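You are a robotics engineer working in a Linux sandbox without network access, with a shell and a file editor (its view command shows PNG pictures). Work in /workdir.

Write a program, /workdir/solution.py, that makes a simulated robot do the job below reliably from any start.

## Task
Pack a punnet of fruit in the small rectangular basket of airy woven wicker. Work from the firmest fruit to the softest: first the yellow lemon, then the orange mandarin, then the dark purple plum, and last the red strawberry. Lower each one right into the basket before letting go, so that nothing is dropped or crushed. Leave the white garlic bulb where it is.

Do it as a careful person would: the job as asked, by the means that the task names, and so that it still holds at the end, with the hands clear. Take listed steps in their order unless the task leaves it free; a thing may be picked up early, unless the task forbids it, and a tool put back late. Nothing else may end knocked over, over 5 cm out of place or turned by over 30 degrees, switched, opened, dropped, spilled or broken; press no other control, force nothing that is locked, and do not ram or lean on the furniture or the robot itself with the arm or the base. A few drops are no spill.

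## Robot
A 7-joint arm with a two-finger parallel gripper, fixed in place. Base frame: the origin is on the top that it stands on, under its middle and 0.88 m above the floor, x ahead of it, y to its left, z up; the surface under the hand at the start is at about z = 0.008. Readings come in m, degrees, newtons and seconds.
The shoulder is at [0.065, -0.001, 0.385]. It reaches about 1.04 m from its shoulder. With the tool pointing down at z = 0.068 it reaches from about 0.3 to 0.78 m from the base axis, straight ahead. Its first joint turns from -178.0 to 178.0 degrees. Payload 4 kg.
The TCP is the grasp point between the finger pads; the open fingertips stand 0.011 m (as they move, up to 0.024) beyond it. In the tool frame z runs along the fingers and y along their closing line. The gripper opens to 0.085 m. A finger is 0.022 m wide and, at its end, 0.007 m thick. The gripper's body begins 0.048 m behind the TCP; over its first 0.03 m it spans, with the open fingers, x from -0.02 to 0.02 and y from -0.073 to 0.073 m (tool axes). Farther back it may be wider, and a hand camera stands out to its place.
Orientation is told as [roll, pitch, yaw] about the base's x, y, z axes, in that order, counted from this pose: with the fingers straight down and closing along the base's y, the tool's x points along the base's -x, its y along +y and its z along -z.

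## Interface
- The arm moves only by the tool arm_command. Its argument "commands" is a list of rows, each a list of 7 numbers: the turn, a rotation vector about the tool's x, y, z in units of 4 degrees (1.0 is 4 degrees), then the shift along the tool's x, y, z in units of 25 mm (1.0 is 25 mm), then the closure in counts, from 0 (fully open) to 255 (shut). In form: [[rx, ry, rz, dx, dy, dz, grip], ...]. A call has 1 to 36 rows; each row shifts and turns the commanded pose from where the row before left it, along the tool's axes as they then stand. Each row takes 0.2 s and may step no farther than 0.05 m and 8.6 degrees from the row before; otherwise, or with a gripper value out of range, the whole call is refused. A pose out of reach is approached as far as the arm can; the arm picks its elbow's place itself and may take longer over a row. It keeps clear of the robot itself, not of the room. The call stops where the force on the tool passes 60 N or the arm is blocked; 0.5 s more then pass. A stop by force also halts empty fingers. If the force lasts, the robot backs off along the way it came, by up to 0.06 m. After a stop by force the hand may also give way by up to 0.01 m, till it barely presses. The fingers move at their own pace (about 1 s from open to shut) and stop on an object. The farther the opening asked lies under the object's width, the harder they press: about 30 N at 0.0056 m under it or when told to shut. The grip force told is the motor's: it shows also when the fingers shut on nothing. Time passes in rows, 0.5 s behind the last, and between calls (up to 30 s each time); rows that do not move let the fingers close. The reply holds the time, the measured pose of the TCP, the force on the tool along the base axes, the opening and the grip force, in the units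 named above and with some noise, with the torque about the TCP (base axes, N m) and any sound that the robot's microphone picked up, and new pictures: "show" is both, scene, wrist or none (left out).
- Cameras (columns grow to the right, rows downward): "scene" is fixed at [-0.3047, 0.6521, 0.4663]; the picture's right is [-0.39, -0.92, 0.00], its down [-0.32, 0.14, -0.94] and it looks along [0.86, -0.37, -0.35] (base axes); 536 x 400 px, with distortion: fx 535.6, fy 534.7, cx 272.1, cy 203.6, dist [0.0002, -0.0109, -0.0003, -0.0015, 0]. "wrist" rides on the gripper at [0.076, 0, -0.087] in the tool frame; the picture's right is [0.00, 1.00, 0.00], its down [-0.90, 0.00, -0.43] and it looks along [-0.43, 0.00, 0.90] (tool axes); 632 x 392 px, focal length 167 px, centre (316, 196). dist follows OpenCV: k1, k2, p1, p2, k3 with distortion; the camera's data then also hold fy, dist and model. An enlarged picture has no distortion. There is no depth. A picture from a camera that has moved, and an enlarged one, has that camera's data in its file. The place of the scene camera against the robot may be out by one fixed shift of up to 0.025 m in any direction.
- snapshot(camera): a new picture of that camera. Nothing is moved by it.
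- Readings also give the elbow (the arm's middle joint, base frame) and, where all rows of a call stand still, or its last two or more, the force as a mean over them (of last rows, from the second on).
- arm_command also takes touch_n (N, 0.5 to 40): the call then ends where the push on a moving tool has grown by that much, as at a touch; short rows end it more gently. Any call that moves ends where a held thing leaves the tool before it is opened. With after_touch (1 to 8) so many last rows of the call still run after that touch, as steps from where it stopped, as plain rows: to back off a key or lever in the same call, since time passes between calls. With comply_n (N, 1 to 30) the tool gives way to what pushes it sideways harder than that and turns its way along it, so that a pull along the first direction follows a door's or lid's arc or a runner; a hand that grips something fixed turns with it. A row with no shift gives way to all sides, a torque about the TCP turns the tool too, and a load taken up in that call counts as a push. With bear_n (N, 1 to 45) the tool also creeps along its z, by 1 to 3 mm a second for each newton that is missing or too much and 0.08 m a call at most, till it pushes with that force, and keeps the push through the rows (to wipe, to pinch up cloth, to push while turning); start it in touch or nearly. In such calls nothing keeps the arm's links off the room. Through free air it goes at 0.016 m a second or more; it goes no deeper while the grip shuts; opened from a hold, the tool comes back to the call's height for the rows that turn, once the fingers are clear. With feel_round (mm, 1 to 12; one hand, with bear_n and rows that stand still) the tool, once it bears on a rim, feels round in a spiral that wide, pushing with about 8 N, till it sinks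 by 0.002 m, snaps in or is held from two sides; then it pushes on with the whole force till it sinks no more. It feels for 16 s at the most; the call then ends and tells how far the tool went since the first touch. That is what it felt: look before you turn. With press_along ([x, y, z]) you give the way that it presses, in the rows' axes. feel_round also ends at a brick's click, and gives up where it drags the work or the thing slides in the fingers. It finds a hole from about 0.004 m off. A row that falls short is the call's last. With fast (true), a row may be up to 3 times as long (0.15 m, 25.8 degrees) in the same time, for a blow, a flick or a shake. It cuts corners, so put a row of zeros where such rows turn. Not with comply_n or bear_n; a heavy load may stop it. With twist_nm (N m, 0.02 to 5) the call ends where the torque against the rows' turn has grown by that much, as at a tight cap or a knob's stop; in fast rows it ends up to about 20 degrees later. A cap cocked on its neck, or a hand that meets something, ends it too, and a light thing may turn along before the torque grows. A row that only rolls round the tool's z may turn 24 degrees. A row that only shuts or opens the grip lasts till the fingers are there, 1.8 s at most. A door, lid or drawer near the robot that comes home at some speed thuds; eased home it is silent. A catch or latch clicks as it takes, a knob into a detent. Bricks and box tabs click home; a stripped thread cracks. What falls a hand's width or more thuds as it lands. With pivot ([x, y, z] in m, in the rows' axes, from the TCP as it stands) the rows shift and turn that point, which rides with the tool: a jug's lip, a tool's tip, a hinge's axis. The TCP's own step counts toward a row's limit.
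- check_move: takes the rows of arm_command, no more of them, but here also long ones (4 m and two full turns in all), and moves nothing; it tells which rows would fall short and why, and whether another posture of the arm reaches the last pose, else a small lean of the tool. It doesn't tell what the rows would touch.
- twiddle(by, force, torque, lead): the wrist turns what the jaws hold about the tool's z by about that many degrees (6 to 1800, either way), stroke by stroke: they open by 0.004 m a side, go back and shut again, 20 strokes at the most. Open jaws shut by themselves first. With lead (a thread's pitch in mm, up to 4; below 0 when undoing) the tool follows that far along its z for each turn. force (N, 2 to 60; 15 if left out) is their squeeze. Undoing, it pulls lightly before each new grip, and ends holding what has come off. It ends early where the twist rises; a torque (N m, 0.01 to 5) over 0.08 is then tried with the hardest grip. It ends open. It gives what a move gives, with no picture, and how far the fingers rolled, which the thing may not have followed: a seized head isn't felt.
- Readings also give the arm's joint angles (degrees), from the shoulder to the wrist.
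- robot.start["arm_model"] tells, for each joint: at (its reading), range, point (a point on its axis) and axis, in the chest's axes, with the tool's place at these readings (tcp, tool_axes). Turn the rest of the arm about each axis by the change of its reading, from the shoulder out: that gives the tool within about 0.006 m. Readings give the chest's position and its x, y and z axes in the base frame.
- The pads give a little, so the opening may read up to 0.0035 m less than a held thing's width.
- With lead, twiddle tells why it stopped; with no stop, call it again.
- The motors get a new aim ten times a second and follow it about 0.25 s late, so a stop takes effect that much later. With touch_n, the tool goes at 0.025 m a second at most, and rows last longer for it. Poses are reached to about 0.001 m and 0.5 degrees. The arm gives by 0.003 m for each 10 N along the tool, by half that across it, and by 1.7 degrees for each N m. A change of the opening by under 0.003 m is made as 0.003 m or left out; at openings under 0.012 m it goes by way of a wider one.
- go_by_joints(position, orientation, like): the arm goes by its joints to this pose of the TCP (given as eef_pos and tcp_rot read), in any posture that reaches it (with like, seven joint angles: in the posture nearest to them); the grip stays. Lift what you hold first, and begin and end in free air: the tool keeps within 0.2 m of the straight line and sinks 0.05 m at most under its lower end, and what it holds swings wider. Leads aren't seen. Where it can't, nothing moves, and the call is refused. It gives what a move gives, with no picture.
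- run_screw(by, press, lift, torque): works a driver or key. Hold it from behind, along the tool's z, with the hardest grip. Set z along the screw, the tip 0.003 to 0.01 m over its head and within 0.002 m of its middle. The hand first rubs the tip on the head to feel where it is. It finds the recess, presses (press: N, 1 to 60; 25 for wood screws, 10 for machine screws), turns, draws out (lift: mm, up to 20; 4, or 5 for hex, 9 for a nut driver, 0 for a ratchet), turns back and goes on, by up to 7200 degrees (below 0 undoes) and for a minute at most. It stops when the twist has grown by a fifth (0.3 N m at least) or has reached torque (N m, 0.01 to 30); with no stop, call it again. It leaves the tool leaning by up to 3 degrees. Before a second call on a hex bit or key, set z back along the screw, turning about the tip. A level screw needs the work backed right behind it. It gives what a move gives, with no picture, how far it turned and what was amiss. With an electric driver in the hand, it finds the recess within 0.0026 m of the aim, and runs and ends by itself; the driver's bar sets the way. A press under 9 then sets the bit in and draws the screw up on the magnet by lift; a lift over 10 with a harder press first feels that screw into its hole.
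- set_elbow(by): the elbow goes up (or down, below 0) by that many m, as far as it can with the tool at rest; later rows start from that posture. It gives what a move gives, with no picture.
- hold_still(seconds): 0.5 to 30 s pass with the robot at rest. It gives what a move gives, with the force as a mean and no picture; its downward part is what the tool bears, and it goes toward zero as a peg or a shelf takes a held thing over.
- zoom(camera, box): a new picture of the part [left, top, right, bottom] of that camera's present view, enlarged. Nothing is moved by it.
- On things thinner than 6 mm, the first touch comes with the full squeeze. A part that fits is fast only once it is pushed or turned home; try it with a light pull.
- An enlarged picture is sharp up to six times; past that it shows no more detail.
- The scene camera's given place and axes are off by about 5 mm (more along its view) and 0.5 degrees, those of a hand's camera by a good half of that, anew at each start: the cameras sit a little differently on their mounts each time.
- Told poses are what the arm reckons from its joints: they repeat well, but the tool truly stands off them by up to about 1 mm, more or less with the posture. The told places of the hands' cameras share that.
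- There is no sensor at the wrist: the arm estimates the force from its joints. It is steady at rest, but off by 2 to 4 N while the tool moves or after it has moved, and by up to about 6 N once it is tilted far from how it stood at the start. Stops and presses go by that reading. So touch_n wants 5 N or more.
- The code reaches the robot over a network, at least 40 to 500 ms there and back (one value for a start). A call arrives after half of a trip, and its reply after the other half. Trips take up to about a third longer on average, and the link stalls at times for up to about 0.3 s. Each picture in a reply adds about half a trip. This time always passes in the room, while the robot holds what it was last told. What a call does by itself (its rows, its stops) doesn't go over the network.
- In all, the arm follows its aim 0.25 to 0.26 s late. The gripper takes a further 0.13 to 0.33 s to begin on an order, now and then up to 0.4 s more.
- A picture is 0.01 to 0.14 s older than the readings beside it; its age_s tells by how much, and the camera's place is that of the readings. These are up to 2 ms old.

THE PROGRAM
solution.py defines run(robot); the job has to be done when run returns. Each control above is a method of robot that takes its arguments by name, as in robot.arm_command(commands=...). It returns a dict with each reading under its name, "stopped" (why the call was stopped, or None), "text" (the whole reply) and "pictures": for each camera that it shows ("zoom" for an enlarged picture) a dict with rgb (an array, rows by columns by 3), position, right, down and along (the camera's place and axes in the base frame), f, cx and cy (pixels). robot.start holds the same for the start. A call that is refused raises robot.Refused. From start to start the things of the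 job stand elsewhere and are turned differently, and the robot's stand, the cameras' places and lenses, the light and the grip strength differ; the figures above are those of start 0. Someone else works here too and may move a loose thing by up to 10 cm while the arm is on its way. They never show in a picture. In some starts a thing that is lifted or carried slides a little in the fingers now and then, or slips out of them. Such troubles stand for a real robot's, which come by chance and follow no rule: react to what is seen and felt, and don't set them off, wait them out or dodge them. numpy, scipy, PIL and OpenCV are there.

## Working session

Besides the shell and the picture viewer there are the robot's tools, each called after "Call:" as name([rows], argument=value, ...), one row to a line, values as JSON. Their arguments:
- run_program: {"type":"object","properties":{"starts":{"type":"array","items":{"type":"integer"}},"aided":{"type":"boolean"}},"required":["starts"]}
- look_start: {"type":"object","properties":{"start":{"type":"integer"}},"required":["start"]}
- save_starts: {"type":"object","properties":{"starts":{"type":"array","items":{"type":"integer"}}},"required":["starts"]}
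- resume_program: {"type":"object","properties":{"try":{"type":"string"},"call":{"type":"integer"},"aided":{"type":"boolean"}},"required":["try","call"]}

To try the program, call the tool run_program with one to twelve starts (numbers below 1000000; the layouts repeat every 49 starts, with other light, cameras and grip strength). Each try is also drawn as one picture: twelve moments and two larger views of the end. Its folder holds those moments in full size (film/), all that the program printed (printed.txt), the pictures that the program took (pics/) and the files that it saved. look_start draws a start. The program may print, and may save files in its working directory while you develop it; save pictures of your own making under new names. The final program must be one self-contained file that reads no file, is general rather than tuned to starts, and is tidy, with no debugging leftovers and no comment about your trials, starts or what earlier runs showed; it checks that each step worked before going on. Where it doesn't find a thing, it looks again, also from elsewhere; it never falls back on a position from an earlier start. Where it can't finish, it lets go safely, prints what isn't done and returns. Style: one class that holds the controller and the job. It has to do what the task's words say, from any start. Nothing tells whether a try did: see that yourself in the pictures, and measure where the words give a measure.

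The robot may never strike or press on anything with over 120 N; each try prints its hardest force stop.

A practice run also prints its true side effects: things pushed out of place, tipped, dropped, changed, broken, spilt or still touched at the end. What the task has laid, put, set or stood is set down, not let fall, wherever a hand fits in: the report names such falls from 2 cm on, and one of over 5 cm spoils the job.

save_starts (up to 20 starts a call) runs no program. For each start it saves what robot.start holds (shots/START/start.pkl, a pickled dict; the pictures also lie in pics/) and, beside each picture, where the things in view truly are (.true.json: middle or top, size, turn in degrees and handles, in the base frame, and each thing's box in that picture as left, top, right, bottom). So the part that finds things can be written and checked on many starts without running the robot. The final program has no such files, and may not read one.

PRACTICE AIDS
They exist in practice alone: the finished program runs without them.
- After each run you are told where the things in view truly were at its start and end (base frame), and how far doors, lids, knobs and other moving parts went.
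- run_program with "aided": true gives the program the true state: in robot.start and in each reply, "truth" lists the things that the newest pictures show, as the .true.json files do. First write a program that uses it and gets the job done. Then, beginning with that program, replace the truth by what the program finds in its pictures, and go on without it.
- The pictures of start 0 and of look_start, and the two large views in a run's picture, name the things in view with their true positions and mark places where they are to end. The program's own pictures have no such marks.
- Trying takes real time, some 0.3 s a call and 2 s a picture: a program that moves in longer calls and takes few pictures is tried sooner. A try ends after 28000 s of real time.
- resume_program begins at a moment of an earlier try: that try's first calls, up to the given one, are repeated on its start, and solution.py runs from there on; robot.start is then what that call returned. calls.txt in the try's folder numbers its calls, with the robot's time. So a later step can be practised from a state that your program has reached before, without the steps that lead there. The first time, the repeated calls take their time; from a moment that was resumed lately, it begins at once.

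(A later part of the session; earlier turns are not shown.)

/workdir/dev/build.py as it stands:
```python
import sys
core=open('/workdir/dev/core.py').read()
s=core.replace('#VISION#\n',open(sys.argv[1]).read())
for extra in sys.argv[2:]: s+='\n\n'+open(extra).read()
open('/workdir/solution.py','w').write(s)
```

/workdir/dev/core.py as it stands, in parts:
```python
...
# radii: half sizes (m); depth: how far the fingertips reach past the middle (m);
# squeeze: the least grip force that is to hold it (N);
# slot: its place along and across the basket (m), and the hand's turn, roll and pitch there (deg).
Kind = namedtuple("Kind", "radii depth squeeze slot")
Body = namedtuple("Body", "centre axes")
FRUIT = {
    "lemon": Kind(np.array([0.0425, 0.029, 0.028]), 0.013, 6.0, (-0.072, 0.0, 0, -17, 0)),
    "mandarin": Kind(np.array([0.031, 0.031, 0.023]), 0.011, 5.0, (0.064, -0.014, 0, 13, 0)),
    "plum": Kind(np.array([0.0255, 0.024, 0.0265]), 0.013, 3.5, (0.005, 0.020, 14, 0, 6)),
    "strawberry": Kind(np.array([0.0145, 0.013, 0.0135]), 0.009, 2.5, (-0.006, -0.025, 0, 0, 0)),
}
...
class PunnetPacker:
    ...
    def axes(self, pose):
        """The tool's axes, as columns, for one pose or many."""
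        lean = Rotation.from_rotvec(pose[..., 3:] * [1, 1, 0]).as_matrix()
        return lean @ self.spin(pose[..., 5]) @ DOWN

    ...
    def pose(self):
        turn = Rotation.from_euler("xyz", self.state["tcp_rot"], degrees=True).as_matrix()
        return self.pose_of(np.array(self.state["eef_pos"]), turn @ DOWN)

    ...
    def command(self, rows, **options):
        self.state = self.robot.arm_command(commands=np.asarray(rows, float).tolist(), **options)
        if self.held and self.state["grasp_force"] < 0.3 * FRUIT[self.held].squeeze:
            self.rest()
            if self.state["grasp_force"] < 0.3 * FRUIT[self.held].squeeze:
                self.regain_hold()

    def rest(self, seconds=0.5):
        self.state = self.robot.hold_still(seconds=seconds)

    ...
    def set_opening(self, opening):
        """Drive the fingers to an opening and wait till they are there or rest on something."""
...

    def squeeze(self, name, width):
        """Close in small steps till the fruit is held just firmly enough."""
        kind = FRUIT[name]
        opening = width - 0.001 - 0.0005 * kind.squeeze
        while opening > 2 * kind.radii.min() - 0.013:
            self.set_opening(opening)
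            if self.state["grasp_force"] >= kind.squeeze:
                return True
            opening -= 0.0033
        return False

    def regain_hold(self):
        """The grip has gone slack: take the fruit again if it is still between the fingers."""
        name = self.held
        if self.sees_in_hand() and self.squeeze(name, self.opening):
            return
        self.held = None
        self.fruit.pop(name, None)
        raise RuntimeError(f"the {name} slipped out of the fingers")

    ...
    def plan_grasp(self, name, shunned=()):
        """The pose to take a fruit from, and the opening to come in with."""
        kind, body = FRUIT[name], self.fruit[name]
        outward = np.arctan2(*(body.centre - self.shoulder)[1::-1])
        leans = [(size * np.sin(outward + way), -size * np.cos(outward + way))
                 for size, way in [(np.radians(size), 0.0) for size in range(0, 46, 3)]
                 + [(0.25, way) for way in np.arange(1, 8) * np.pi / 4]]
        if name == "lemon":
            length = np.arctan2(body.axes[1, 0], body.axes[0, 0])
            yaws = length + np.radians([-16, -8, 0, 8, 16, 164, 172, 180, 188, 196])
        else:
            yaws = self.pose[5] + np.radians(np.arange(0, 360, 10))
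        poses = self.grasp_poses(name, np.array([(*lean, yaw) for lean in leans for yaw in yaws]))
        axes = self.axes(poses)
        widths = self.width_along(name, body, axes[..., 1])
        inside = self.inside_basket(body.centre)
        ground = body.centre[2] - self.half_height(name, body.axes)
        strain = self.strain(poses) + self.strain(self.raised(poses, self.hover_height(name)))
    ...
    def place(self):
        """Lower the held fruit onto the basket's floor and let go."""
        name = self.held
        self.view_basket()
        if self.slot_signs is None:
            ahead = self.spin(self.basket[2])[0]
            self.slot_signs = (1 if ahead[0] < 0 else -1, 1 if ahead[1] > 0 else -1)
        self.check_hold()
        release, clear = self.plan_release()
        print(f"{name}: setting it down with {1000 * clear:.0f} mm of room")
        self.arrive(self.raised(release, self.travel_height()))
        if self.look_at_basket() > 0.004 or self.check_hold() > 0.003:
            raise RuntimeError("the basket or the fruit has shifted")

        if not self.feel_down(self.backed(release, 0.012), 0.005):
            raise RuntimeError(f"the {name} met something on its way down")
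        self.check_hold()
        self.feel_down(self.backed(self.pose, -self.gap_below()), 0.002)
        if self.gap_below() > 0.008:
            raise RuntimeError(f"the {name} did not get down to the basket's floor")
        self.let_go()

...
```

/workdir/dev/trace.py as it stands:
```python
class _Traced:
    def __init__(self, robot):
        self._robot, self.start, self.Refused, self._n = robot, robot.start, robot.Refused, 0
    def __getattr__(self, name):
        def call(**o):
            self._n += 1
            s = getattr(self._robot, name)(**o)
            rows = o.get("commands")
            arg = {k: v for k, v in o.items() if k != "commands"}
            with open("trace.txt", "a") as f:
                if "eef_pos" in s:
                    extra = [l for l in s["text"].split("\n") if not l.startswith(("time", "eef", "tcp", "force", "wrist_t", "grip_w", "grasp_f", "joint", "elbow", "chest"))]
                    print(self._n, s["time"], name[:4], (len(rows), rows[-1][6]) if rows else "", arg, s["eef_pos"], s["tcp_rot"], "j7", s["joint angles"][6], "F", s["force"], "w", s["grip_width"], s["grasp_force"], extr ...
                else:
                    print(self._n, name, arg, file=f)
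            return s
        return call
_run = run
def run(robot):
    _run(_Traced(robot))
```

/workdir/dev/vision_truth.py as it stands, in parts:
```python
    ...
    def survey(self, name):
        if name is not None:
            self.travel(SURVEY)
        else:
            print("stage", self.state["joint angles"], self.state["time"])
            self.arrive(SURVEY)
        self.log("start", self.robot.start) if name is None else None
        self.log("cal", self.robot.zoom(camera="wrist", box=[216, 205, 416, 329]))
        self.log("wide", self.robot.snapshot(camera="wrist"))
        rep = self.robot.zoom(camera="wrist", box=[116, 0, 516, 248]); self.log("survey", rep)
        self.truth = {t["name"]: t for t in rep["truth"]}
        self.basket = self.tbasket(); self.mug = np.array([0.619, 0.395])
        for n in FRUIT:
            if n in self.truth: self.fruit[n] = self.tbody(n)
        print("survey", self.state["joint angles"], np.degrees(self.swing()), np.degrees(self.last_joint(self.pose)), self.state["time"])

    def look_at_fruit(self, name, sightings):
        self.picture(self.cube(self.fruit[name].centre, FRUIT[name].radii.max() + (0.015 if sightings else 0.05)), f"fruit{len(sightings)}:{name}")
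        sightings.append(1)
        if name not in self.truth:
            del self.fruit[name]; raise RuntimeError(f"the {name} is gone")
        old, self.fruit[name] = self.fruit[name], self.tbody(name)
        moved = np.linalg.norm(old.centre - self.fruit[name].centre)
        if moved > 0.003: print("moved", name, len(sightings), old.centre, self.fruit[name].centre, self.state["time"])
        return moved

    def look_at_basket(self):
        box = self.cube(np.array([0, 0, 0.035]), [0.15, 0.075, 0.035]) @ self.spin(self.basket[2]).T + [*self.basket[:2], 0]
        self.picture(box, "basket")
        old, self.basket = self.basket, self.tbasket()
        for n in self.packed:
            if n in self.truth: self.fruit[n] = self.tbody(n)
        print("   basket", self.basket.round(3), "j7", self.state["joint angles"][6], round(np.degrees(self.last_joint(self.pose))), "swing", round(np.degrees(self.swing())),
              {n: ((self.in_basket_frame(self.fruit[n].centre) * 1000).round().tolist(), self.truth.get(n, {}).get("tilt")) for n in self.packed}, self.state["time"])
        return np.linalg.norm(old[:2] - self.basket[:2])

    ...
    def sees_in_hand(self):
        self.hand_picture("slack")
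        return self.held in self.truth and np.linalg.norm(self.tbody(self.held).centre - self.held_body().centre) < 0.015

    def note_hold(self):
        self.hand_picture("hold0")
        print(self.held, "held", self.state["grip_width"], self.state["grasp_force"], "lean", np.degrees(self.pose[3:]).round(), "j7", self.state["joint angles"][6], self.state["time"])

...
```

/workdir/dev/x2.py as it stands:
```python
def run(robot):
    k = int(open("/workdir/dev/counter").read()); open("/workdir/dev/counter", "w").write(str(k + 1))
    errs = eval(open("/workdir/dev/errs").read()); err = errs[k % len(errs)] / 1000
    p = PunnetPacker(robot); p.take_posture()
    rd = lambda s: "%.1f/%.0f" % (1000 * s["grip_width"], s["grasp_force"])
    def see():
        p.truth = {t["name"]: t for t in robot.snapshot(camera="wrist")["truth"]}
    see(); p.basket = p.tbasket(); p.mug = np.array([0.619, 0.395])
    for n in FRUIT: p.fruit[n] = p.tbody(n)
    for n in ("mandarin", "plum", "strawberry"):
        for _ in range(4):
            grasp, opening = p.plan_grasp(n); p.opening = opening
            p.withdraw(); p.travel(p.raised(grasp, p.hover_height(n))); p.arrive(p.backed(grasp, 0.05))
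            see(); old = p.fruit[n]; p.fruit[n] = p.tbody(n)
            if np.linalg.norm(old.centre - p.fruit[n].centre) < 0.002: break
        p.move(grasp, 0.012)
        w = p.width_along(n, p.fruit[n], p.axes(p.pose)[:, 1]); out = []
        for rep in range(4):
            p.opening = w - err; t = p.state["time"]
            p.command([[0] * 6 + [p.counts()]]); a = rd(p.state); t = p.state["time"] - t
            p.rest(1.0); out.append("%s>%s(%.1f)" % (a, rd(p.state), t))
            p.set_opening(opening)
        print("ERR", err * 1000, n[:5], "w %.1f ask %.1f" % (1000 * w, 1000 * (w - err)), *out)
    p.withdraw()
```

Call:
run_program(starts=[5,54,103,12,61,110,8,57,106], aided=true)

```text
start 5: the program ran to its end; ended at 90 s after 55 calls; force stops 0; side effects: none; picture: runs/020_start5/film.png
truly, at the start (base frame, m): lemon middle [0.314, 0.611, 0.036], turned -127.0 degrees; condiment basket middle [0.484, 0.196, 0.035], turned 3.0 degrees; mandarin middle [0.381, 0.388, 0.031], turned -167.0 degrees; plum middle [0.481, 0.415, 0.035], turned 126.0 degrees; strawberry middle [0.535, 0.664, 0.021], turned 61.0 degrees; toaster lever middle [0.359, -0.187, 0.157], slid to -0.0 (shut 0.0, open 0.076); toaster middle [0.379, -0.163, 0.125], turned -40.0 degrees; garlic middle [0.3, 0.23, 0.023], turned -90.0 degrees; toaster board middle [0.365, -0.18, 0.015], turned -130.0 degrees
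truly, at the end (base frame, m): lemon middle [0.314, 0.611, 0.036], turned -127.0 degrees; condiment basket middle [0.484, 0.196, 0.035], turned 3.0 degrees; mandarin middle [0.381, 0.387, 0.031], turned -167.0 degrees; plum middle [0.481, 0.415, 0.035], turned 127.0 degrees; strawberry middle [0.534, 0.664, 0.021], turned 60.0 degrees; small glass middle [0.62, 0.5, 0.036], turned -90.0 degrees; red mug middle [0.619, 0.395, 0.058], turned -60.0 degrees; sink plug middle [0.24, 0.965, 0.021], turned -90.0 degrees
truly, parts that move: toaster lever slides from 0 (shut) to 76 (open) mm: -0 at the start, -0 to -0 on the way, -0 at the end
ERR 5.0 manda w 62.0 ask 57.0 56.8/29>58.3/6(1.5) 58.7/5>58.7/5(1.3) 56.4/32>58.0/6(1.5) 58.3/6>58.3/6(1.5)
ERR 5.0 plum w 51.0 ask 46.0 48.5/8>48.5/8(1.3) 48.5/8>48.5/8(1.5) 48.1/8>48.1/8(1.5) 48.1/8>48.1/8(1.5)
ERR 5.0 straw w 26.1 ask 21.1 24.3/14>24.3/14(2.0) 23.6/8>23.6/11(2.0) 23.6/10>23.6/9(2.0) 23.6/9>23.6/10(2.1)

start 54: the program ran to its end; ended at 83 s after 55 calls; force stops 0; side effects: none; picture: runs/020_start54/film.png
truly, at the start (base frame, m): lemon middle [0.314, 0.611, 0.036], turned -127.0 degrees; condiment basket middle [0.484, 0.196, 0.035], turned 3.0 degrees; mandarin middle [0.381, 0.388, 0.031], turned -167.0 degrees; plum middle [0.481, 0.415, 0.035], turned 126.0 degrees; strawberry middle [0.535, 0.664, 0.021], turned 61.0 degrees; red mug middle [0.619, 0.395, 0.058], turned -60.0 degrees; garlic middle [0.3, 0.23, 0.023], turned -90.0 degrees
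truly, at the end (base frame, m): lemon middle [0.314, 0.611, 0.036], turned -127.0 degrees; condiment basket middle [0.484, 0.196, 0.035], turned 3.0 degrees; mandarin middle [0.381, 0.389, 0.031], turned -168.0 degrees; plum middle [0.48, 0.416, 0.035], turned 127.0 degrees; strawberry middle [0.535, 0.665, 0.021], turned 60.0 degrees; small glass middle [0.62, 0.5, 0.036], turned -90.0 degrees; red mug middle [0.619, 0.395, 0.058], turned -60.0 degrees; sink plug middle [0.24, 0.965, 0.021], turned -90.0 degrees
ERR 5.0 manda w 62.0 ask 57.0 59.2/4>59.2/4(1.2) 59.2/4>59.2/4(1.3) 59.2/4>59.2/4(1.2) 59.2/4>59.2/4(1.2)
ERR 5.0 plum w 51.0 ask 46.0 48.4/5>48.4/6(1.9) 48.8/5>48.8/6(1.8) 48.4/7>48.4/7(1.7) 48.8/6>48.8/5(1.9)
ERR 5.0 straw w 26.1 ask 21.1 25.3/9>25.3/9(1.9) 25.3/8>25.3/8(1.8) 25.3/8>25.3/9(1.8) 25.3/8>25.3/8(1.7)

start 103: the program ran to its end; ended at 106 s after 55 calls; force stops 0; side effects: none; picture: runs/020_start103/film.png
truly, at the start (base frame, m): lemon middle [0.314, 0.611, 0.036], turned -127.0 degrees; condiment basket middle [0.484, 0.196, 0.035], turned 3.0 degrees; mandarin middle [0.381, 0.388, 0.031], turned -167.0 degrees; plum middle [0.481, 0.415, 0.035], turned 126.0 degrees; strawberry middle [0.535, 0.664, 0.021], turned 61.0 degrees; toaster lever middle [0.359, -0.187, 0.157], slid to -0.0 (shut 0.0, open 0.076); garlic middle [0.3, 0.23, 0.023], turned -90.0 degrees; toaster middle [0.379, -0.163, 0.125], turned -40.0 degrees
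truly, at the end (base frame, m): lemon middle [0.314, 0.611, 0.036], turned -127.0 degrees; condiment basket middle [0.484, 0.196, 0.035], turned 3.0 degrees; mandarin middle [0.381, 0.388, 0.031], turned -167.0 degrees; plum middle [0.481, 0.414, 0.035], turned 126.0 degrees; strawberry middle [0.535, 0.664, 0.021], turned 60.0 degrees; small glass middle [0.62, 0.5, 0.036], turned -90.0 degrees; red mug middle [0.619, 0.395, 0.058], turned -60.0 degrees; sink plug middle [0.24, 0.965, 0.021], turned -90.0 degrees
truly, parts that move: toaster lever slides from 0 (shut) to 76 (open) mm: -0 at the start, -0 to -0 on the way, -0 at the end
ERR 8.0 manda w 62.0 ask 54.0 57.5/14>57.5/13(2.5) 57.5/13>57.5/13(2.2) 57.5/14>57.5/13(2.3) 57.5/14>57.5/14(2.2)
ERR 8.0 plum w 51.0 ask 43.0 46.7/14>46.7/13(2.2) 46.7/14>46.7/14(2.3) 46.7/14>46.7/14(2.2) 46.7/13>46.7/14(2.2)
ERR 8.0 straw w 26.1 ask 18.1 22.7/18>22.7/18(2.2) 22.7/17>22.7/17(2.1) 22.7/17>22.7/17(2.2) 22.7/17>22.7/17(2.2)

start 12: the program ran to its end; ended at 89 s after 55 calls; force stops 0; side effects: none; picture: runs/020_start12/film.png
truly, at the start (base frame, m): lemon middle [0.338, 0.538, 0.036], turned -163.0 degrees; condiment basket middle [0.662, 0.12, 0.035], turned -90.0 degrees; mandarin middle [0.477, 0.626, 0.031], turned 72.0 degrees; plum middle [0.387, 0.429, 0.035], turned -106.0 degrees; strawberry middle [0.258, 0.413, 0.021], turned -46.0 degrees; garlic middle [0.3, 0.23, 0.023], turned -90.0 degrees
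truly, at the end (base frame, m): lemon middle [0.338, 0.538, 0.036], turned -163.0 degrees; condiment basket middle [0.662, 0.12, 0.035], turned -90.0 degrees; mandarin middle [0.477, 0.627, 0.031], turned 73.0 degrees; plum middle [0.388, 0.431, 0.035], turned -119.0 degrees; strawberry middle [0.258, 0.413, 0.021], turned -47.0 degrees; garlic middle [0.3, 0.23, 0.023], turned -90.0 degrees; red mug middle [0.619, 0.395, 0.058], turned -60.0 degrees; small glass middle [0.62, 0.5, 0.036], turned -90.0 degrees
truly, parts that move: tap spout turns from -10 (shut) to 70 (open) degrees: 0 at the start, 0 to 0 on the way, 0 at the end
ERR 8.0 manda w 62.0 ask 54.0 57.6/13>57.6/13(2.2) 57.6/14>57.6/14(2.0) 57.6/14>57.6/14(2.1) 57.6/14>57.6/14(2.1)
ERR 8.0 plum w 50.0 ask 42.0 46.5/16>46.5/16(2.0) 46.5/14>46.5/14(2.2) 44.1/8>44.1/8(2.1) 43.5/7>43.5/8(1.7)
ERR 8.0 straw w 28.5 ask 20.5 24.9/16>24.9/15(2.0) 25.2/14>25.2/14(2.0) 25.2/14>25.2/14(2.1) 25.2/14>25.2/15(2.0)

start 61: the program ran to its end; ended at 88 s after 54 calls; force stops 0; side effects: none; picture: runs/020_start61/film.png
truly, at the start (base frame, m): lemon middle [0.338, 0.538, 0.036], turned -163.0 degrees; condiment basket middle [0.662, 0.12, 0.035], turned -90.0 degrees; mandarin middle [0.477, 0.626, 0.031], turned 72.0 degrees; plum middle [0.387, 0.429, 0.035], turned -106.0 degrees; strawberry middle [0.258, 0.413, 0.021], turned -46.0 degrees; garlic middle [0.3, 0.23, 0.023], turned -90.0 degrees; red mug middle [0.619, 0.395, 0.058], turned -60.0 degrees; small glass middle [0.62, 0.5, 0.036], turned -90.0 degrees
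truly, at the end (base frame, m): lemon middle [0.338, 0.538, 0.036], turned -163.0 degrees; condiment basket middle [0.662, 0.12, 0.035], turned -90.0 degrees; mandarin middle [0.476, 0.627, 0.031], turned 73.0 degrees; plum middle [0.387, 0.429, 0.035], turned -111.0 degrees; strawberry middle [0.259, 0.413, 0.021], turned -45.0 degrees; garlic middle [0.3, 0.23, 0.023], turned -90.0 degrees; red mug middle [0.619, 0.395, 0.058], turned -60.0 degrees; small glass middle [0.62, 0.5, 0.036], turned -90.0 degrees
truly, parts that move: tap spout turns from -10 (shut) to 70 (open) degrees: 0 at the start, 0 to 0 on the way, 0 at the end
ERR 6.5 manda w 62.0 ask 55.5 58.8/8>58.8/8(2.0) 58.5/8>58.5/8(2.1) 58.5/8>58.5/8(2.0) 58.5/9>58.5/8(1.9)
ERR 6.5 plum w 49.5 ask 43.0 44.7/5>44.7/6(1.9) 44.7/5>44.7/5(2.0) 45.3/4>45.3/5(2.0) 45.3/5>45.3/5(1.8)
ERR 6.5 straw w 28.8 ask 22.3 26.4/8>26.4/8(1.8) 26.4/8>26.4/9(2.0) 26.4/9>26.4/8(1.8) 26.4/9>26.4/8(2.2)

start 110: the program ran to its end; ended at 84 s after 54 calls; force stops 0; side effects: plum broken; picture: runs/020_start110/film.png
truly, at the start (base frame, m): lemon middle [0.338, 0.538, 0.036], turned -163.0 degrees; condiment basket middle [0.662, 0.12, 0.035], turned -90.0 degrees; mandarin middle [0.477, 0.626, 0.031], turned 72.0 degrees; plum middle [0.387, 0.429, 0.035], turned -106.0 degrees; strawberry middle [0.258, 0.413, 0.021], turned -46.0 degrees; garlic middle [0.3, 0.23, 0.023], turned -90.0 degrees; toaster middle [0.379, -0.163, 0.125], turned -40.0 degrees; red mug middle [0.619, 0.395, 0.058], turned -60.0 degrees
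truly, at the end (base frame, m): lemon middle [0.338, 0.538, 0.036], turned -163.0 degrees; condiment basket middle [0.662, 0.12, 0.035], turned -90.0 degrees; mandarin middle [0.476, 0.627, 0.031], turned 74.0 degrees; plum middle [0.388, 0.429, 0.035], turned -111.0 degrees; strawberry middle [0.258, 0.413, 0.021], turned -45.0 degrees; garlic middle [0.3, 0.23, 0.023], turned -90.0 degrees; red mug middle [0.619, 0.395, 0.058], turned -60.0 degrees; small glass middle [0.62, 0.5, 0.036], turned -90.0 degrees
truly, parts that move: tap spout turns from -10 (shut) to 70 (open) degrees: 0 at the start, 0 to 0 on the way, 0 at the end
ERR 6.5 manda w 62.0 ask 55.5 57.7/12>57.7/13(2.0) 58.1/10>58.1/10(2.1) 57.7/12>58.1/12(1.8) 58.1/10>58.1/10(1.9)
ERR 6.5 plum w 49.5 ask 43.0 42.2/31>44.8/0(1.5) 42.9/1>42.9/0(1.3) 42.9/1>42.9/0(1.4) 42.9/0>42.9/0(1.4)
ERR 6.5 straw w 28.8 ask 22.3 25.9/14>25.9/13(1.9) 25.5/12>25.5/11(1.8) 24.8/16>25.2/10(1.2) 25.2/10>25.2/11(1.9)

start 8: the program ran to its end; ended at 117 s after 61 calls; force stops 0; side effects: none; picture: runs/020_start8/film.png
truly, at the start (base frame, m): lemon middle [0.24, 0.487, 0.036], turned 87.0 degrees; condiment basket middle [0.536, 0.166, 0.035], turned 19.0 degrees; mandarin middle [0.429, 0.673, 0.031], turned 36.0 degrees; plum middle [0.42, 0.488, 0.035], turned 36.0 degrees; strawberry middle [0.535, 0.547, 0.021], turned 80.0 degrees; toaster lever middle [0.359, -0.187, 0.157], slid to -0.0 (shut 0.0, open 0.076); toaster middle [0.379, -0.163, 0.125], turned -40.0 degrees; garlic middle [0.3, 0.23, 0.023], turned -90.0 degrees
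truly, at the end (base frame, m): lemon middle [0.24, 0.487, 0.036], turned 87.0 degrees; condiment basket middle [0.536, 0.166, 0.035], turned 19.0 degrees; mandarin middle [0.429, 0.674, 0.031], turned 36.0 degrees; plum middle [0.42, 0.488, 0.035], turned 36.0 degrees; strawberry middle [0.482, 0.579, 0.021], turned 75.0 degrees; small glass middle [0.62, 0.5, 0.036], turned -90.0 degrees; red mug middle [0.619, 0.395, 0.058], turned -60.0 degrees; garlic middle [0.3, 0.23, 0.023], turned -90.0 degrees
truly, parts that move: toaster lever slides from 0 (shut) to 76 (open) mm: -0 at the start, -0 to -0 on the way, -0 at the end; tap spout turns from -10 (shut) to 70 (open) degrees: 0 at the start, 0 to 0 on the way, 0 at the end
ERR 5.0 manda w 62.0 ask 57.0 59.2/7>59.2/7(1.8) 59.2/8>59.2/7(1.6) 59.2/8>59.2/8(1.8) 59.2/8>59.2/8(1.9)
ERR 5.0 plum w 48.0 ask 43.0 44.9/6>44.9/6(1.6) 44.9/5>44.9/5(2.0) 45.1/5>45.1/4(1.6) 44.9/6>44.9/6(2.8)
ERR 5.0 straw w 26.5 ask 21.5 25.3/11>25.3/11(2.5) 25.3/11>25.3/11(2.3) 25.3/11>25.3/11(2.2) 25.3/11>25.3/12(2.4)

start 57: the program ran to its end; ended at 86 s after 54 calls; force stops 0; side effects: plum broken; picture: runs/020_start57/film.png
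truly, at the start (base frame, m): lemon middle [0.24, 0.487, 0.036], turned 87.0 degrees; condiment basket middle [0.536, 0.166, 0.035], turned 19.0 degrees; mandarin middle [0.429, 0.673, 0.031], turned 36.0 degrees; plum middle [0.42, 0.488, 0.035], turned 36.0 degrees; strawberry middle [0.535, 0.547, 0.021], turned 80.0 degrees; red mug middle [0.619, 0.395, 0.058], turned -60.0 degrees; garlic middle [0.3, 0.23, 0.023], turned -90.0 degrees; small glass middle [0.62, 0.5, 0.036], turned -90.0 degrees
truly, at the end (base frame, m): lemon middle [0.24, 0.487, 0.036], turned 87.0 degrees; condiment basket middle [0.536, 0.166, 0.035], turned 19.0 degrees; mandarin middle [0.429, 0.674, 0.031], turned 36.0 degrees; plum middle [0.42, 0.488, 0.035], turned 37.0 degrees; strawberry middle [0.535, 0.547, 0.021], turned 81.0 degrees; small glass middle [0.62, 0.5, 0.036], turned -90.0 degrees; red mug middle [0.619, 0.395, 0.058], turned -60.0 degrees; garlic middle [0.3, 0.23, 0.023], turned -90.0 degrees
truly, parts that move: tap spout turns from -10 (shut) to 70 (open) degrees: 0 at the start, 0 to 0 on the way, 0 at the end
ERR 6.5 manda w 62.0 ask 55.5 58.4/14>58.4/14(1.8) 58.4/13>58.4/14(2.1) 58.4/14>58.4/15(2.1) 58.4/13>58.4/13(1.9)
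ERR 6.5 plum w 48.0 ask 41.5 44.4/11>44.0/10(2.2) 44.0/9>44.0/9(1.9) 44.0/10>44.0/9(2.0) 40.8/29>42.0/1(1.3)
ERR 6.5 straw w 26.8 ask 20.3 23.6/14>23.6/13(2.0) 23.6/12>23.6/13(2.0) 23.6/13>23.6/12(1.9) 23.6/12>23.6/12(2.0)

start 106: the program ran to its end; ended at 95 s after 59 calls; force stops 0; side effects: none; picture: runs/020_start106/film.png
truly, at the start (base frame, m): lemon middle [0.24, 0.487, 0.036], turned 87.0 degrees; condiment basket middle [0.536, 0.166, 0.035], turned 19.0 degrees; mandarin middle [0.429, 0.673, 0.031], turned 36.0 degrees; plum middle [0.42, 0.488, 0.035], turned 36.0 degrees; strawberry middle [0.535, 0.547, 0.021], turned 80.0 degrees; garlic middle [0.3, 0.23, 0.023], turned -90.0 degrees; red mug middle [0.619, 0.395, 0.058], turned -60.0 degrees; small glass middle [0.62, 0.5, 0.036], turned -90.0 degrees
truly, at the end (base frame, m): lemon middle [0.24, 0.487, 0.036], turned 87.0 degrees; condiment basket middle [0.536, 0.166, 0.035], turned 19.0 degrees; mandarin middle [0.429, 0.673, 0.031], turned 36.0 degrees; plum middle [0.421, 0.488, 0.035], turned 37.0 degrees; strawberry middle [0.491, 0.512, 0.021], turned 56.0 degrees; small glass middle [0.62, 0.5, 0.036], turned -90.0 degrees; red mug middle [0.619, 0.395, 0.058], turned -60.0 degrees; garlic middle [0.3, 0.23, 0.023], turned -90.0 degrees
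truly, parts that move: tap spout turns from -10 (shut) to 70 (open) degrees: 0 at the start, 0 to 0 on the way, 0 at the end
ERR 8.0 manda w 62.0 ask 54.0 58.3/15>58.3/15(2.0) 58.3/12>58.3/14(2.0) 58.3/15>58.3/15(2.1) 58.3/14>58.3/15(2.1)
ERR 8.0 plum w 48.0 ask 40.0 44.1/10>44.1/9(2.1) 44.1/11>44.1/10(2.0) 43.5/11>43.5/10(2.1) 44.1/11>44.1/10(2.2)
ERR 8.0 straw w 26.3 ask 18.3 23.9/18>23.9/17(2.0) 23.9/16>23.9/16(1.9) 23.9/16>23.9/16(2.0) 23.9/16>23.9/16(2.0)
```

```bash
cd /workdir; python3 - <<'E'
s=open('dev/x2.py').read()
s=s.replace("p.opening = w - err;","p.opening = 2 * FRUIT[n].radii[1] - err;").replace("1000 * (w - err))","1000 * (2 * FRUIT[n].radii[1] - err))")
s=s.replace("p.rest(1.0);","p.rest(25.0 if rep == 0 else 0.5);").replace("range(4):\n            p.opening","range(5):\n            p.opening")
s=s.replace('''k = int(open("/workdir/dev/counter").read()); open("/workdir/dev/counter", "w").write(str(k + 1))''','''k = int(np.sum(robot.start["pictures"]["wrist"]["rgb"].astype(int)))''')
open('dev/x2.py','w').write(s)
E
echo "[8.5,10,11.5]" > dev/errs; python3 dev/build.py dev/vision_truth.py dev/x2.py
```

```text
(no output)
```

Call:
run_program(starts=[5,54,103,12,110,8,57,0,49,98], aided=true)

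```text
start 5: the program ran to its end; ended at 175 s after 63 calls; force stops 0; side effects: strawberry broken; plum broken; picture: runs/021_start5/film.png
truly, at the start (base frame, m): lemon middle [0.314, 0.611, 0.036], turned -127.0 degrees; condiment basket middle [0.484, 0.196, 0.035], turned 3.0 degrees; mandarin middle [0.381, 0.388, 0.031], turned -167.0 degrees; plum middle [0.481, 0.415, 0.035], turned 126.0 degrees; strawberry middle [0.535, 0.664, 0.021], turned 61.0 degrees; toaster lever middle [0.359, -0.187, 0.157], slid to -0.0 (shut 0.0, open 0.076); toaster middle [0.379, -0.163, 0.125], turned -40.0 degrees; garlic middle [0.3, 0.23, 0.023], turned -90.0 degrees; toaster board middle [0.365, -0.18, 0.015], turned -130.0 degrees
truly, at the end (base frame, m): lemon middle [0.314, 0.611, 0.036], turned -127.0 degrees; condiment basket middle [0.484, 0.196, 0.035], turned 3.0 degrees; mandarin middle [0.381, 0.387, 0.031], turned -168.0 degrees; plum middle [0.482, 0.415, 0.035], turned 127.0 degrees; strawberry middle [0.534, 0.665, 0.021], turned 59.0 degrees; small glass middle [0.62, 0.5, 0.036], turned -90.0 degrees; red mug middle [0.619, 0.395, 0.058], turned -60.0 degrees; sink plug middle [0.24, 0.965, 0.021], turned -90.0 degrees
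truly, parts that move: toaster lever slides from 0 (shut) to 76 (open) mm: -0 at the start, -0 to -0 on the way, -0 at the end
ERR 8.5 manda w 62.0 ask 53.5 57.2/16>57.2/16(2.6) 57.2/18>57.2/18(2.2) 57.2/19>57.2/18(2.5) 57.2/18>57.2/17(2.1) 57.2/18>57.2/17(2.1)
ERR 8.5 plum w 51.0 ask 39.5 42.0/12>42.0/12(2.0) 41.6/18>42.0/11(1.5) 42.0/14>42.0/14(2.2) 42.0/11>42.0/11(1.9) 42.0/11>42.0/11(2.1)
ERR 8.5 straw w 26.1 ask 17.5 21.3/17>21.3/16(2.5) 21.3/16>21.3/16(2.1) 21.3/14>21.3/14(2.2) 20.7/16>20.7/15(2.0) 20.7/14>20.7/13(2.3)

start 54: the program ran to its end; ended at 166 s after 63 calls; force stops 0; side effects: plum broken; picture: runs/021_start54/film.png
truly, at the start (base frame, m): lemon middle [0.314, 0.611, 0.036], turned -127.0 degrees; condiment basket middle [0.484, 0.196, 0.035], turned 3.0 degrees; mandarin middle [0.381, 0.388, 0.031], turned -167.0 degrees; plum middle [0.481, 0.415, 0.035], turned 126.0 degrees; strawberry middle [0.535, 0.664, 0.021], turned 61.0 degrees; red mug middle [0.619, 0.395, 0.058], turned -60.0 degrees; garlic middle [0.3, 0.23, 0.023], turned -90.0 degrees
truly, at the end (base frame, m): lemon middle [0.314, 0.611, 0.036], turned -127.0 degrees; condiment basket middle [0.484, 0.196, 0.035], turned 3.0 degrees; mandarin middle [0.381, 0.388, 0.031], turned -168.0 degrees; plum middle [0.481, 0.416, 0.035], turned 127.0 degrees; strawberry middle [0.535, 0.664, 0.021], turned 60.0 degrees; small glass middle [0.62, 0.5, 0.036], turned -90.0 degrees; red mug middle [0.619, 0.395, 0.058], turned -60.0 degrees; sink plug middle [0.24, 0.965, 0.021], turned -90.0 degrees
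ERR 10.0 manda w 62.0 ask 52.0 57.6/12>57.6/12(2.0) 57.6/12>57.6/13(1.9) 57.6/12>57.6/13(2.1) 57.6/12>57.6/12(2.1) 57.6/13>57.6/12(2.1)
ERR 10.0 plum w 51.0 ask 38.0 43.6/17>44.0/13(2.1) 44.0/12>44.0/13(1.9) 44.0/13>44.0/13(1.8) 44.0/13>44.0/13(1.9) 44.0/12>44.0/13(2.0)
ERR 10.0 straw w 26.1 ask 16.0 22.9/18>22.9/14(2.0) 22.9/17>22.9/14(1.9) 22.9/17>22.9/14(1.8) 22.9/16>22.9/14(1.9) 22.9/17>22.9/16(1.9)

start 103: the program ran to its end; ended at 189 s after 64 calls; force stops 0; side effects: plum broken; picture: runs/021_start103/film.png
truly, at the start (base frame, m): lemon middle [0.314, 0.611, 0.036], turned -127.0 degrees; condiment basket middle [0.484, 0.196, 0.035], turned 3.0 degrees; mandarin middle [0.381, 0.388, 0.031], turned -167.0 degrees; plum middle [0.481, 0.415, 0.035], turned 126.0 degrees; strawberry middle [0.535, 0.664, 0.021], turned 61.0 degrees; toaster lever middle [0.359, -0.187, 0.157], slid to -0.0 (shut 0.0, open 0.076); garlic middle [0.3, 0.23, 0.023], turned -90.0 degrees; toaster middle [0.379, -0.163, 0.125], turned -40.0 degrees
truly, at the end (base frame, m): lemon middle [0.314, 0.611, 0.036], turned -127.0 degrees; condiment basket middle [0.484, 0.196, 0.035], turned 3.0 degrees; mandarin middle [0.382, 0.388, 0.031], turned -168.0 degrees; plum middle [0.481, 0.414, 0.035], turned 127.0 degrees; strawberry middle [0.535, 0.665, 0.021], turned 59.0 degrees; small glass middle [0.62, 0.5, 0.036], turned -90.0 degrees; red mug middle [0.619, 0.395, 0.058], turned -60.0 degrees; sink plug middle [0.24, 0.965, 0.021], turned -90.0 degrees
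truly, parts that move: toaster lever slides from 0 (shut) to 76 (open) mm: -0 at the start, -0 to -0 on the way, -0 at the end
ERR 8.5 manda w 62.0 ask 53.5 57.5/16>57.5/15(2.5) 57.5/16>57.5/17(2.4) 57.5/14>57.5/14(2.2) 57.3/15>57.3/16(2.2) 57.5/14>57.5/13(2.3)
ERR 8.5 plum w 51.0 ask 39.5 43.5/17>43.5/17(2.6) 43.5/16>43.5/17(2.2) 43.5/16>43.5/16(2.3) 43.5/16>43.5/16(2.3) 43.5/16>43.5/17(2.2)
ERR 8.5 straw w 26.1 ask 17.5 22.5/18>22.5/17(2.3) 22.5/18>22.5/18(2.4) 22.5/18>22.5/18(2.1) 22.5/18>22.5/18(2.1) 22.5/18>22.5/18(2.3)

start 12: the program ran to its end; ended at 171 s after 64 calls; force stops 0; side effects: strawberry broken; picture: runs/021_start12/film.png
truly, at the start (base frame, m): lemon middle [0.338, 0.538, 0.036], turned -163.0 degrees; condiment basket middle [0.662, 0.12, 0.035], turned -90.0 degrees; mandarin middle [0.477, 0.626, 0.031], turned 72.0 degrees; plum middle [0.387, 0.429, 0.035], turned -106.0 degrees; strawberry middle [0.258, 0.413, 0.021], turned -46.0 degrees; garlic middle [0.3, 0.23, 0.023], turned -90.0 degrees
truly, at the end (base frame, m): lemon middle [0.338, 0.538, 0.036], turned -163.0 degrees; condiment basket middle [0.662, 0.12, 0.035], turned -90.0 degrees; mandarin middle [0.477, 0.627, 0.031], turned 74.0 degrees; plum middle [0.389, 0.43, 0.035], turned -120.0 degrees; strawberry middle [0.258, 0.414, 0.021], turned -48.0 degrees; garlic middle [0.3, 0.23, 0.023], turned -90.0 degrees; red mug middle [0.619, 0.395, 0.058], turned -60.0 degrees; small glass middle [0.62, 0.5, 0.036], turned -90.0 degrees
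truly, parts that move: tap spout turns from -10 (shut) to 70 (open) degrees: 0 at the start, 0 to 0 on the way, 0 at the end
ERR 10.0 manda w 62.0 ask 52.0 56.7/21>56.7/20(2.5) 56.7/20>56.7/20(1.9) 56.7/21>56.7/21(2.1) 56.7/21>56.7/21(2.1) 56.7/21>56.7/20(2.1)
ERR 10.0 plum w 50.0 ask 38.0 42.3/15>41.7/15(1.4) 41.1/13>41.1/13(2.0) 41.7/14>41.7/13(2.0) 41.7/14>41.7/14(2.0) 41.7/13>41.7/12(2.0)
ERR 10.0 straw w 28.5 ask 16.0 22.5/21>22.5/21(2.3) 21.9/21>21.9/22(2.2) 21.9/22>21.9/22(2.0) 21.6/20>21.6/20(2.1) 21.6/22>21.6/21(2.1)

start 110: the program ran to its end; ended at 176 s after 72 calls; force stops 0; side effects: strawberry broken; picture: runs/021_start110/film.png
truly, at the start (base frame, m): lemon middle [0.338, 0.538, 0.036], turned -163.0 degrees; condiment basket middle [0.662, 0.12, 0.035], turned -90.0 degrees; mandarin middle [0.477, 0.626, 0.031], turned 72.0 degrees; plum middle [0.387, 0.429, 0.035], turned -106.0 degrees; strawberry middle [0.258, 0.413, 0.021], turned -46.0 degrees; garlic middle [0.3, 0.23, 0.023], turned -90.0 degrees; toaster middle [0.379, -0.163, 0.125], turned -40.0 degrees; red mug middle [0.619, 0.395, 0.058], turned -60.0 degrees
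truly, at the end (base frame, m): lemon middle [0.338, 0.538, 0.036], turned -163.0 degrees; condiment basket middle [0.662, 0.12, 0.035], turned -90.0 degrees; mandarin middle [0.477, 0.627, 0.031], turned 74.0 degrees; plum middle [0.388, 0.43, 0.035], turned -111.0 degrees; strawberry middle [0.246, 0.345, 0.021], turned -26.0 degrees; garlic middle [0.3, 0.23, 0.023], turned -90.0 degrees; red mug middle [0.619, 0.395, 0.058], turned -60.0 degrees; small glass middle [0.62, 0.5, 0.036], turned -90.0 degrees; corner drawer middle [-0.037, 0.088, -0.098], slid to 0.0 (shut 0.0, open 0.288)
truly, parts that move: tap spout turns from -10 (shut) to 70 (open) degrees: 0 at the start, 0 to 0 on the way, 0 at the end; corner drawer slides from 0 (shut) to 288 (open) mm: 0 at the start, 0 to 0 on the way, 0 at the end
ERR 8.5 manda w 62.0 ask 53.5 57.7/16>57.7/16(2.4) 57.3/17>57.3/17(2.0) 57.7/17>57.7/17(2.0) 57.3/17>57.7/17(2.0) 57.7/17>57.7/16(2.0)
ERR 8.5 plum w 49.5 ask 39.5 42.5/13>42.5/13(2.0) 42.5/12>42.5/12(2.2) 42.2/16>42.5/12(1.5) 42.2/11>42.2/12(1.9) 42.2/10>42.2/10(1.9)
ERR 8.5 straw w 27.2 ask 17.5 21.5/17>21.5/17(1.9) 21.5/18>21.5/17(1.9) 21.5/18>21.5/18(1.9) 21.5/17>21.5/17(1.8) 21.5/17>21.5/18(1.8)

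start 8: the program ran to its end; ended at 196 s after 64 calls; force stops 0; side effects: strawberry broken; picture: runs/021_start8/film.png
truly, at the start (base frame, m): lemon middle [0.24, 0.487, 0.036], turned 87.0 degrees; condiment basket middle [0.536, 0.166, 0.035], turned 19.0 degrees; mandarin middle [0.429, 0.673, 0.031], turned 36.0 degrees; plum middle [0.42, 0.488, 0.035], turned 36.0 degrees; strawberry middle [0.535, 0.547, 0.021], turned 80.0 degrees; toaster lever middle [0.359, -0.187, 0.157], slid to -0.0 (shut 0.0, open 0.076); toaster middle [0.379, -0.163, 0.125], turned -40.0 degrees; garlic middle [0.3, 0.23, 0.023], turned -90.0 degrees
truly, at the end (base frame, m): lemon middle [0.24, 0.487, 0.036], turned 87.0 degrees; condiment basket middle [0.536, 0.166, 0.035], turned 19.0 degrees; mandarin middle [0.429, 0.674, 0.031], turned 36.0 degrees; plum middle [0.42, 0.489, 0.035], turned 37.0 degrees; strawberry middle [0.535, 0.547, 0.021], turned 81.0 degrees; small glass middle [0.62, 0.5, 0.036], turned -90.0 degrees; red mug middle [0.619, 0.395, 0.058], turned -60.0 degrees; garlic middle [0.3, 0.23, 0.023], turned -90.0 degrees
truly, parts that move: toaster lever slides from 0 (shut) to 76 (open) mm: -0 at the start, -0 to -0 on the way, -0 at the end; tap spout turns from -10 (shut) to 70 (open) degrees: 0 at the start, 0 to 0 on the way, 0 at the end
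ERR 8.5 manda w 62.0 ask 53.5 58.1/18>58.1/18(2.3) 58.1/18>58.1/19(2.5) 58.1/18>58.1/18(2.3) 58.1/18>58.1/18(2.4) 58.1/19>58.1/18(2.1)
ERR 8.5 plum w 48.0 ask 39.5 43.1/15>43.1/15(2.3) 43.1/13>43.1/13(1.8) 43.1/15>43.1/16(2.4) 43.1/14>43.1/14(2.5) 43.1/13>43.1/13(1.9)
ERR 8.5 straw w 26.8 ask 17.5 22.4/20>22.4/20(2.4) 22.4/20>22.4/19(2.3) 22.4/19>22.4/20(2.3) 22.4/20>22.4/19(2.3) 22.4/19>22.4/19(2.3)

start 57: the program ran to its end; ended at 170 s after 65 calls; force stops 0; side effects: strawberry broken; picture: runs/021_start57/film.png
truly, at the start (base frame, m): lemon middle [0.24, 0.487, 0.036], turned 87.0 degrees; condiment basket middle [0.536, 0.166, 0.035], turned 19.0 degrees; mandarin middle [0.429, 0.673, 0.031], turned 36.0 degrees; plum middle [0.42, 0.488, 0.035], turned 36.0 degrees; strawberry middle [0.535, 0.547, 0.021], turned 80.0 degrees; red mug middle [0.619, 0.395, 0.058], turned -60.0 degrees; garlic middle [0.3, 0.23, 0.023], turned -90.0 degrees; small glass middle [0.62, 0.5, 0.036], turned -90.0 degrees
truly, at the end (base frame, m): lemon middle [0.24, 0.487, 0.036], turned 87.0 degrees; condiment basket middle [0.536, 0.166, 0.035], turned 19.0 degrees; mandarin middle [0.429, 0.675, 0.031], turned 36.0 degrees; plum middle [0.42, 0.489, 0.035], turned 37.0 degrees; strawberry middle [0.535, 0.547, 0.021], turned 81.0 degrees; small glass middle [0.62, 0.5, 0.036], turned -90.0 degrees; red mug middle [0.619, 0.395, 0.058], turned -60.0 degrees; garlic middle [0.3, 0.23, 0.023], turned -90.0 degrees
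truly, parts that move: tap spout turns from -10 (shut) to 70 (open) degrees: 0 at the start, 0 to 0 on the way, 0 at the end
ERR 10.0 manda w 62.0 ask 52.0 57.6/24>57.6/24(2.6) 57.2/24>57.6/23(2.1) 57.2/29>57.6/24(2.0) 57.2/27>57.2/27(1.9) 57.6/24>57.6/24(2.5)
ERR 10.0 plum w 48.0 ask 38.0 41.6/17>41.6/17(2.2) 41.6/15>41.6/15(2.3) 41.6/15>41.6/15(2.3) 41.6/12>41.6/13(2.1) 41.2/12>41.2/13(2.1)
ERR 10.0 straw w 26.8 ask 16.0 20.0/19>20.4/19(2.1) 20.4/17>20.4/18(2.1) 20.4/19>20.4/19(1.9) 20.0/21>20.0/20(1.6) 20.4/19>20.4/19(2.0)

start 0: the program ran to its end; ended at 181 s after 69 calls; force stops 0; side effects: strawberry broken; plum broken; picture: runs/021_start0/film.png
truly, at the start (base frame, m): lemon middle [0.405, 0.503, 0.036], turned 131.0 degrees; condiment basket middle [0.565, 0.173, 0.035], turned -157.0 degrees; mandarin middle [0.435, 0.642, 0.031], turned 16.0 degrees; plum middle [0.287, 0.554, 0.035], turned 84.0 degrees; strawberry middle [0.318, 0.356, 0.021], turned 24.0 degrees; garlic middle [0.3, 0.23, 0.023], turned -90.0 degrees
truly, at the end (base frame, m): lemon middle [0.405, 0.503, 0.036], turned 131.0 degrees; condiment basket middle [0.565, 0.173, 0.035], turned -157.0 degrees; mandarin middle [0.435, 0.643, 0.031], turned 16.0 degrees; plum middle [0.286, 0.554, 0.035], turned 79.0 degrees; strawberry middle [0.384, 0.344, 0.021], turned 42.0 degrees; garlic middle [0.3, 0.23, 0.023], turned -90.0 degrees; red mug middle [0.619, 0.395, 0.058], turned -60.0 degrees; small glass middle [0.62, 0.5, 0.036], turned -90.0 degrees
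ERR 11.5 manda w 62.0 ask 50.5 57.3/27>57.3/28(2.6) 57.3/27>57.3/27(2.3) 58.0/17>57.3/26(1.5) 58.0/18>57.3/28(1.5) 58.0/17>57.3/27(1.3)
ERR 11.5 plum w 49.5 ask 36.5 43.1/18>40.3/16(1.5) 40.0/15>40.0/16(2.6) 40.0/16>40.0/16(2.0) 40.0/16>40.0/16(2.3) 40.0/16>40.0/16(2.6)
ERR 11.5 straw w 28.0 ask 14.5 20.8/24>20.8/24(2.3) 20.1/27>20.1/18(2.3) 20.1/18>20.1/18(2.4) 20.1/18>20.1/18(2.4) 20.1/18>20.1/18(2.7)

start 49: the program ran to its end; ended at 164 s after 64 calls; force stops 0; side effects: strawberry broken; picture: runs/021_start49/film.png
truly, at the start (base frame, m): lemon middle [0.405, 0.503, 0.036], turned 131.0 degrees; condiment basket middle [0.565, 0.173, 0.035], turned -157.0 degrees; mandarin middle [0.435, 0.642, 0.031], turned 16.0 degrees; plum middle [0.287, 0.554, 0.035], turned 84.0 degrees; strawberry middle [0.318, 0.356, 0.021], turned 24.0 degrees; red mug middle [0.619, 0.395, 0.058], turned -60.0 degrees; garlic middle [0.3, 0.23, 0.023], turned -90.0 degrees; small glass middle [0.62, 0.5, 0.036], turned -90.0 degrees
truly, at the end (base frame, m): lemon middle [0.405, 0.503, 0.036], turned 131.0 degrees; condiment basket middle [0.565, 0.173, 0.035], turned -157.0 degrees; mandarin middle [0.435, 0.643, 0.031], turned 16.0 degrees; plum middle [0.287, 0.554, 0.035], turned 78.0 degrees; strawberry middle [0.318, 0.356, 0.021], turned 25.0 degrees; garlic middle [0.3, 0.23, 0.023], turned -90.0 degrees; red mug middle [0.619, 0.395, 0.058], turned -60.0 degrees; small glass middle [0.62, 0.5, 0.036], turned -90.0 degrees
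truly, parts that move: tap spout turns from -10 (shut) to 70 (open) degrees: 0 at the start, 0 to 0 on the way, 0 at the end
ERR 10.0 manda w 62.0 ask 52.0 57.7/19>57.7/19(1.9) 57.7/19>57.7/19(2.0) 57.7/19>57.7/19(2.0) 57.7/19>57.7/19(2.0) 57.7/19>57.7/19(1.9)
ERR 10.0 plum w 49.5 ask 38.0 42.7/16>42.7/16(1.3) 42.7/16>42.7/16(1.4) 42.7/16>42.7/16(1.6) 42.7/16>42.7/15(1.3) 42.7/16>42.7/16(1.4)
ERR 10.0 straw w 26.5 ask 16.0 21.7/20>21.7/20(2.0) 21.7/19>21.7/19(2.0) 21.7/19>21.7/19(2.0) 21.7/19>21.7/19(2.0) 21.7/19>21.7/19(2.0)

start 98: the program ran to its end; ended at 170 s after 64 calls; force stops 0; side effects: strawberry broken; picture: runs/021_start98/film.png
truly, at the start (base frame, m): lemon middle [0.405, 0.503, 0.036], turned 131.0 degrees; condiment basket middle [0.565, 0.173, 0.035], turned -157.0 degrees; mandarin middle [0.435, 0.642, 0.031], turned 16.0 degrees; plum middle [0.287, 0.554, 0.035], turned 84.0 degrees; strawberry middle [0.318, 0.356, 0.021], turned 24.0 degrees; toaster middle [0.379, -0.163, 0.125], turned -40.0 degrees; garlic middle [0.3, 0.23, 0.023], turned -90.0 degrees; toaster board middle [0.365, -0.18, 0.015], turned -130.0 degrees
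truly, at the end (base frame, m): lemon middle [0.405, 0.503, 0.036], turned 131.0 degrees; condiment basket middle [0.565, 0.173, 0.035], turned -157.0 degrees; mandarin middle [0.435, 0.643, 0.031], turned 16.0 degrees; plum middle [0.286, 0.554, 0.035], turned 79.0 degrees; strawberry middle [0.318, 0.356, 0.021], turned 24.0 degrees; garlic middle [0.3, 0.23, 0.023], turned -90.0 degrees; red mug middle [0.619, 0.395, 0.058], turned -60.0 degrees; small glass middle [0.62, 0.5, 0.036], turned -90.0 degrees
truly, parts that move: tap spout turns from -10 (shut) to 70 (open) degrees: 0 at the start, 0 to 0 on the way, 0 at the end
ERR 10.0 manda w 62.0 ask 52.0 58.0/18>58.0/18(2.0) 58.0/18>58.0/18(1.5) 58.0/19>58.0/19(1.4) 58.0/18>58.0/18(2.2) 58.0/18>58.0/18(1.4)
ERR 10.0 plum w 49.5 ask 38.0 43.6/16>43.2/16(1.9) 42.8/17>42.8/17(2.0) 42.8/15>42.8/15(1.6) 43.2/14>43.2/15(1.5) 43.2/15>43.2/15(1.7)
ERR 10.0 straw w 26.5 ask 16.0 22.4/20>22.0/19(2.1) 22.4/19>22.4/19(1.5) 22.4/19>22.4/19(1.5) 22.4/18>22.4/18(1.4) 22.4/18>22.4/19(1.4)
```

```bash
cd /workdir; python3 - <<'E'
s=open('dev/core.py').read()
s=s.replace('''# squeeze: the least grip force that is to hold it (N);
''','''# under: how far under its width the jaws are asked to close (m). Much more would crush it; with
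# much less the jaws take it for empty air and push through with all their force;
''')
s=s.replace('"radii depth squeeze slot"','"radii depth under slot"')
s=s.replace('0.013, 6.0, (','0.013, 0.007, (').replace('0.011, 5.0, (','0.011, 0.007, (').replace('0.013, 3.5, (','0.013, 0.0075, (').replace('0.009, 2.5, (','0.009, 0.0055, (')
s=s.replace('''        if self.held and self.state["grasp_force"] < 0.3 * FRUIT[self.held].squeeze:
            self.rest()
            if self.state["grasp_force"] < 0.3 * FRUIT[self.held].squeeze:
                self.regain_hold()
''','''        if self.held and not self.grips():
            self.rest()
            if not self.grips():
                self.regain_hold()
''')
a=s.index('    def squeeze'); b=s.index('    def regain_hold')
s=s[:a]+'''    def grips(self):
        return self.state["grasp_force"] > 1.5

    def squeeze(self, name, width):
        """Close on a fruit in one go, since each further closing would add to the dent."""
        self.set_opening(width - FRUIT[name].under)
        self.rest()
        return self.grips()

'''+s[b:]
s=s.replace('''        if self.sees_in_hand() and self.squeeze(name, self.opening):
            return''','''        print("SLACK", name, self.state["text"])
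        if self.sees_in_hand() and self.squeeze(name, self.state["grip_width"] + 0.002):
            return''')
s=s.replace('''        if name == "lemon":
            cost += 0.03 * np.abs(axes[..., 1] @ body.axes[:, 0])
''','''        if name in ("lemon", "plum"):
            cost += 0.03 * np.abs(axes[..., 1] @ body.axes[:, 0])
''')
s=s.replace('''        print(f"{name}: setting it down with {1000 * clear:.0f} mm of room")
''','''        print(f"{name}: room {1000 * clear:.0f}")
''')
open('dev/core.py','w').write(s)
s=open('dev/vision_truth.py').read()
a=s.index('        print("   basket"'); b=s.index('        return np.linalg.norm(old[:2] - self.basket[:2])')
s=s[:a]+'''        if np.abs(old - self.basket).max() > 0.002: print("basket moved", old, self.basket, self.state["time"])
'''+s[b:]
s=s.replace('''            print("stage", self.state["joint angles"], self.state["time"])
''','')
s=s[:s.index('        print("survey"')]+s[s.index('\n    def look_at_fruit'):]
s=s.replace('''print(self.held, "held", self.state["grip_width"], self.state["grasp_force"], "lean", np.degrees(self.pose[3:]).round(), "j7", self.state["joint angles"][6], self.state["time"])''','''print(self.held, round(self.opening, 4), self.state["grip_width"], self.state["grasp_force"], end="; ")''')
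open('dev/vision_truth.py','w').write(s)
E
python3 dev/build.py dev/vision_truth.py dev/trace.py
```

```text
(no output)
```

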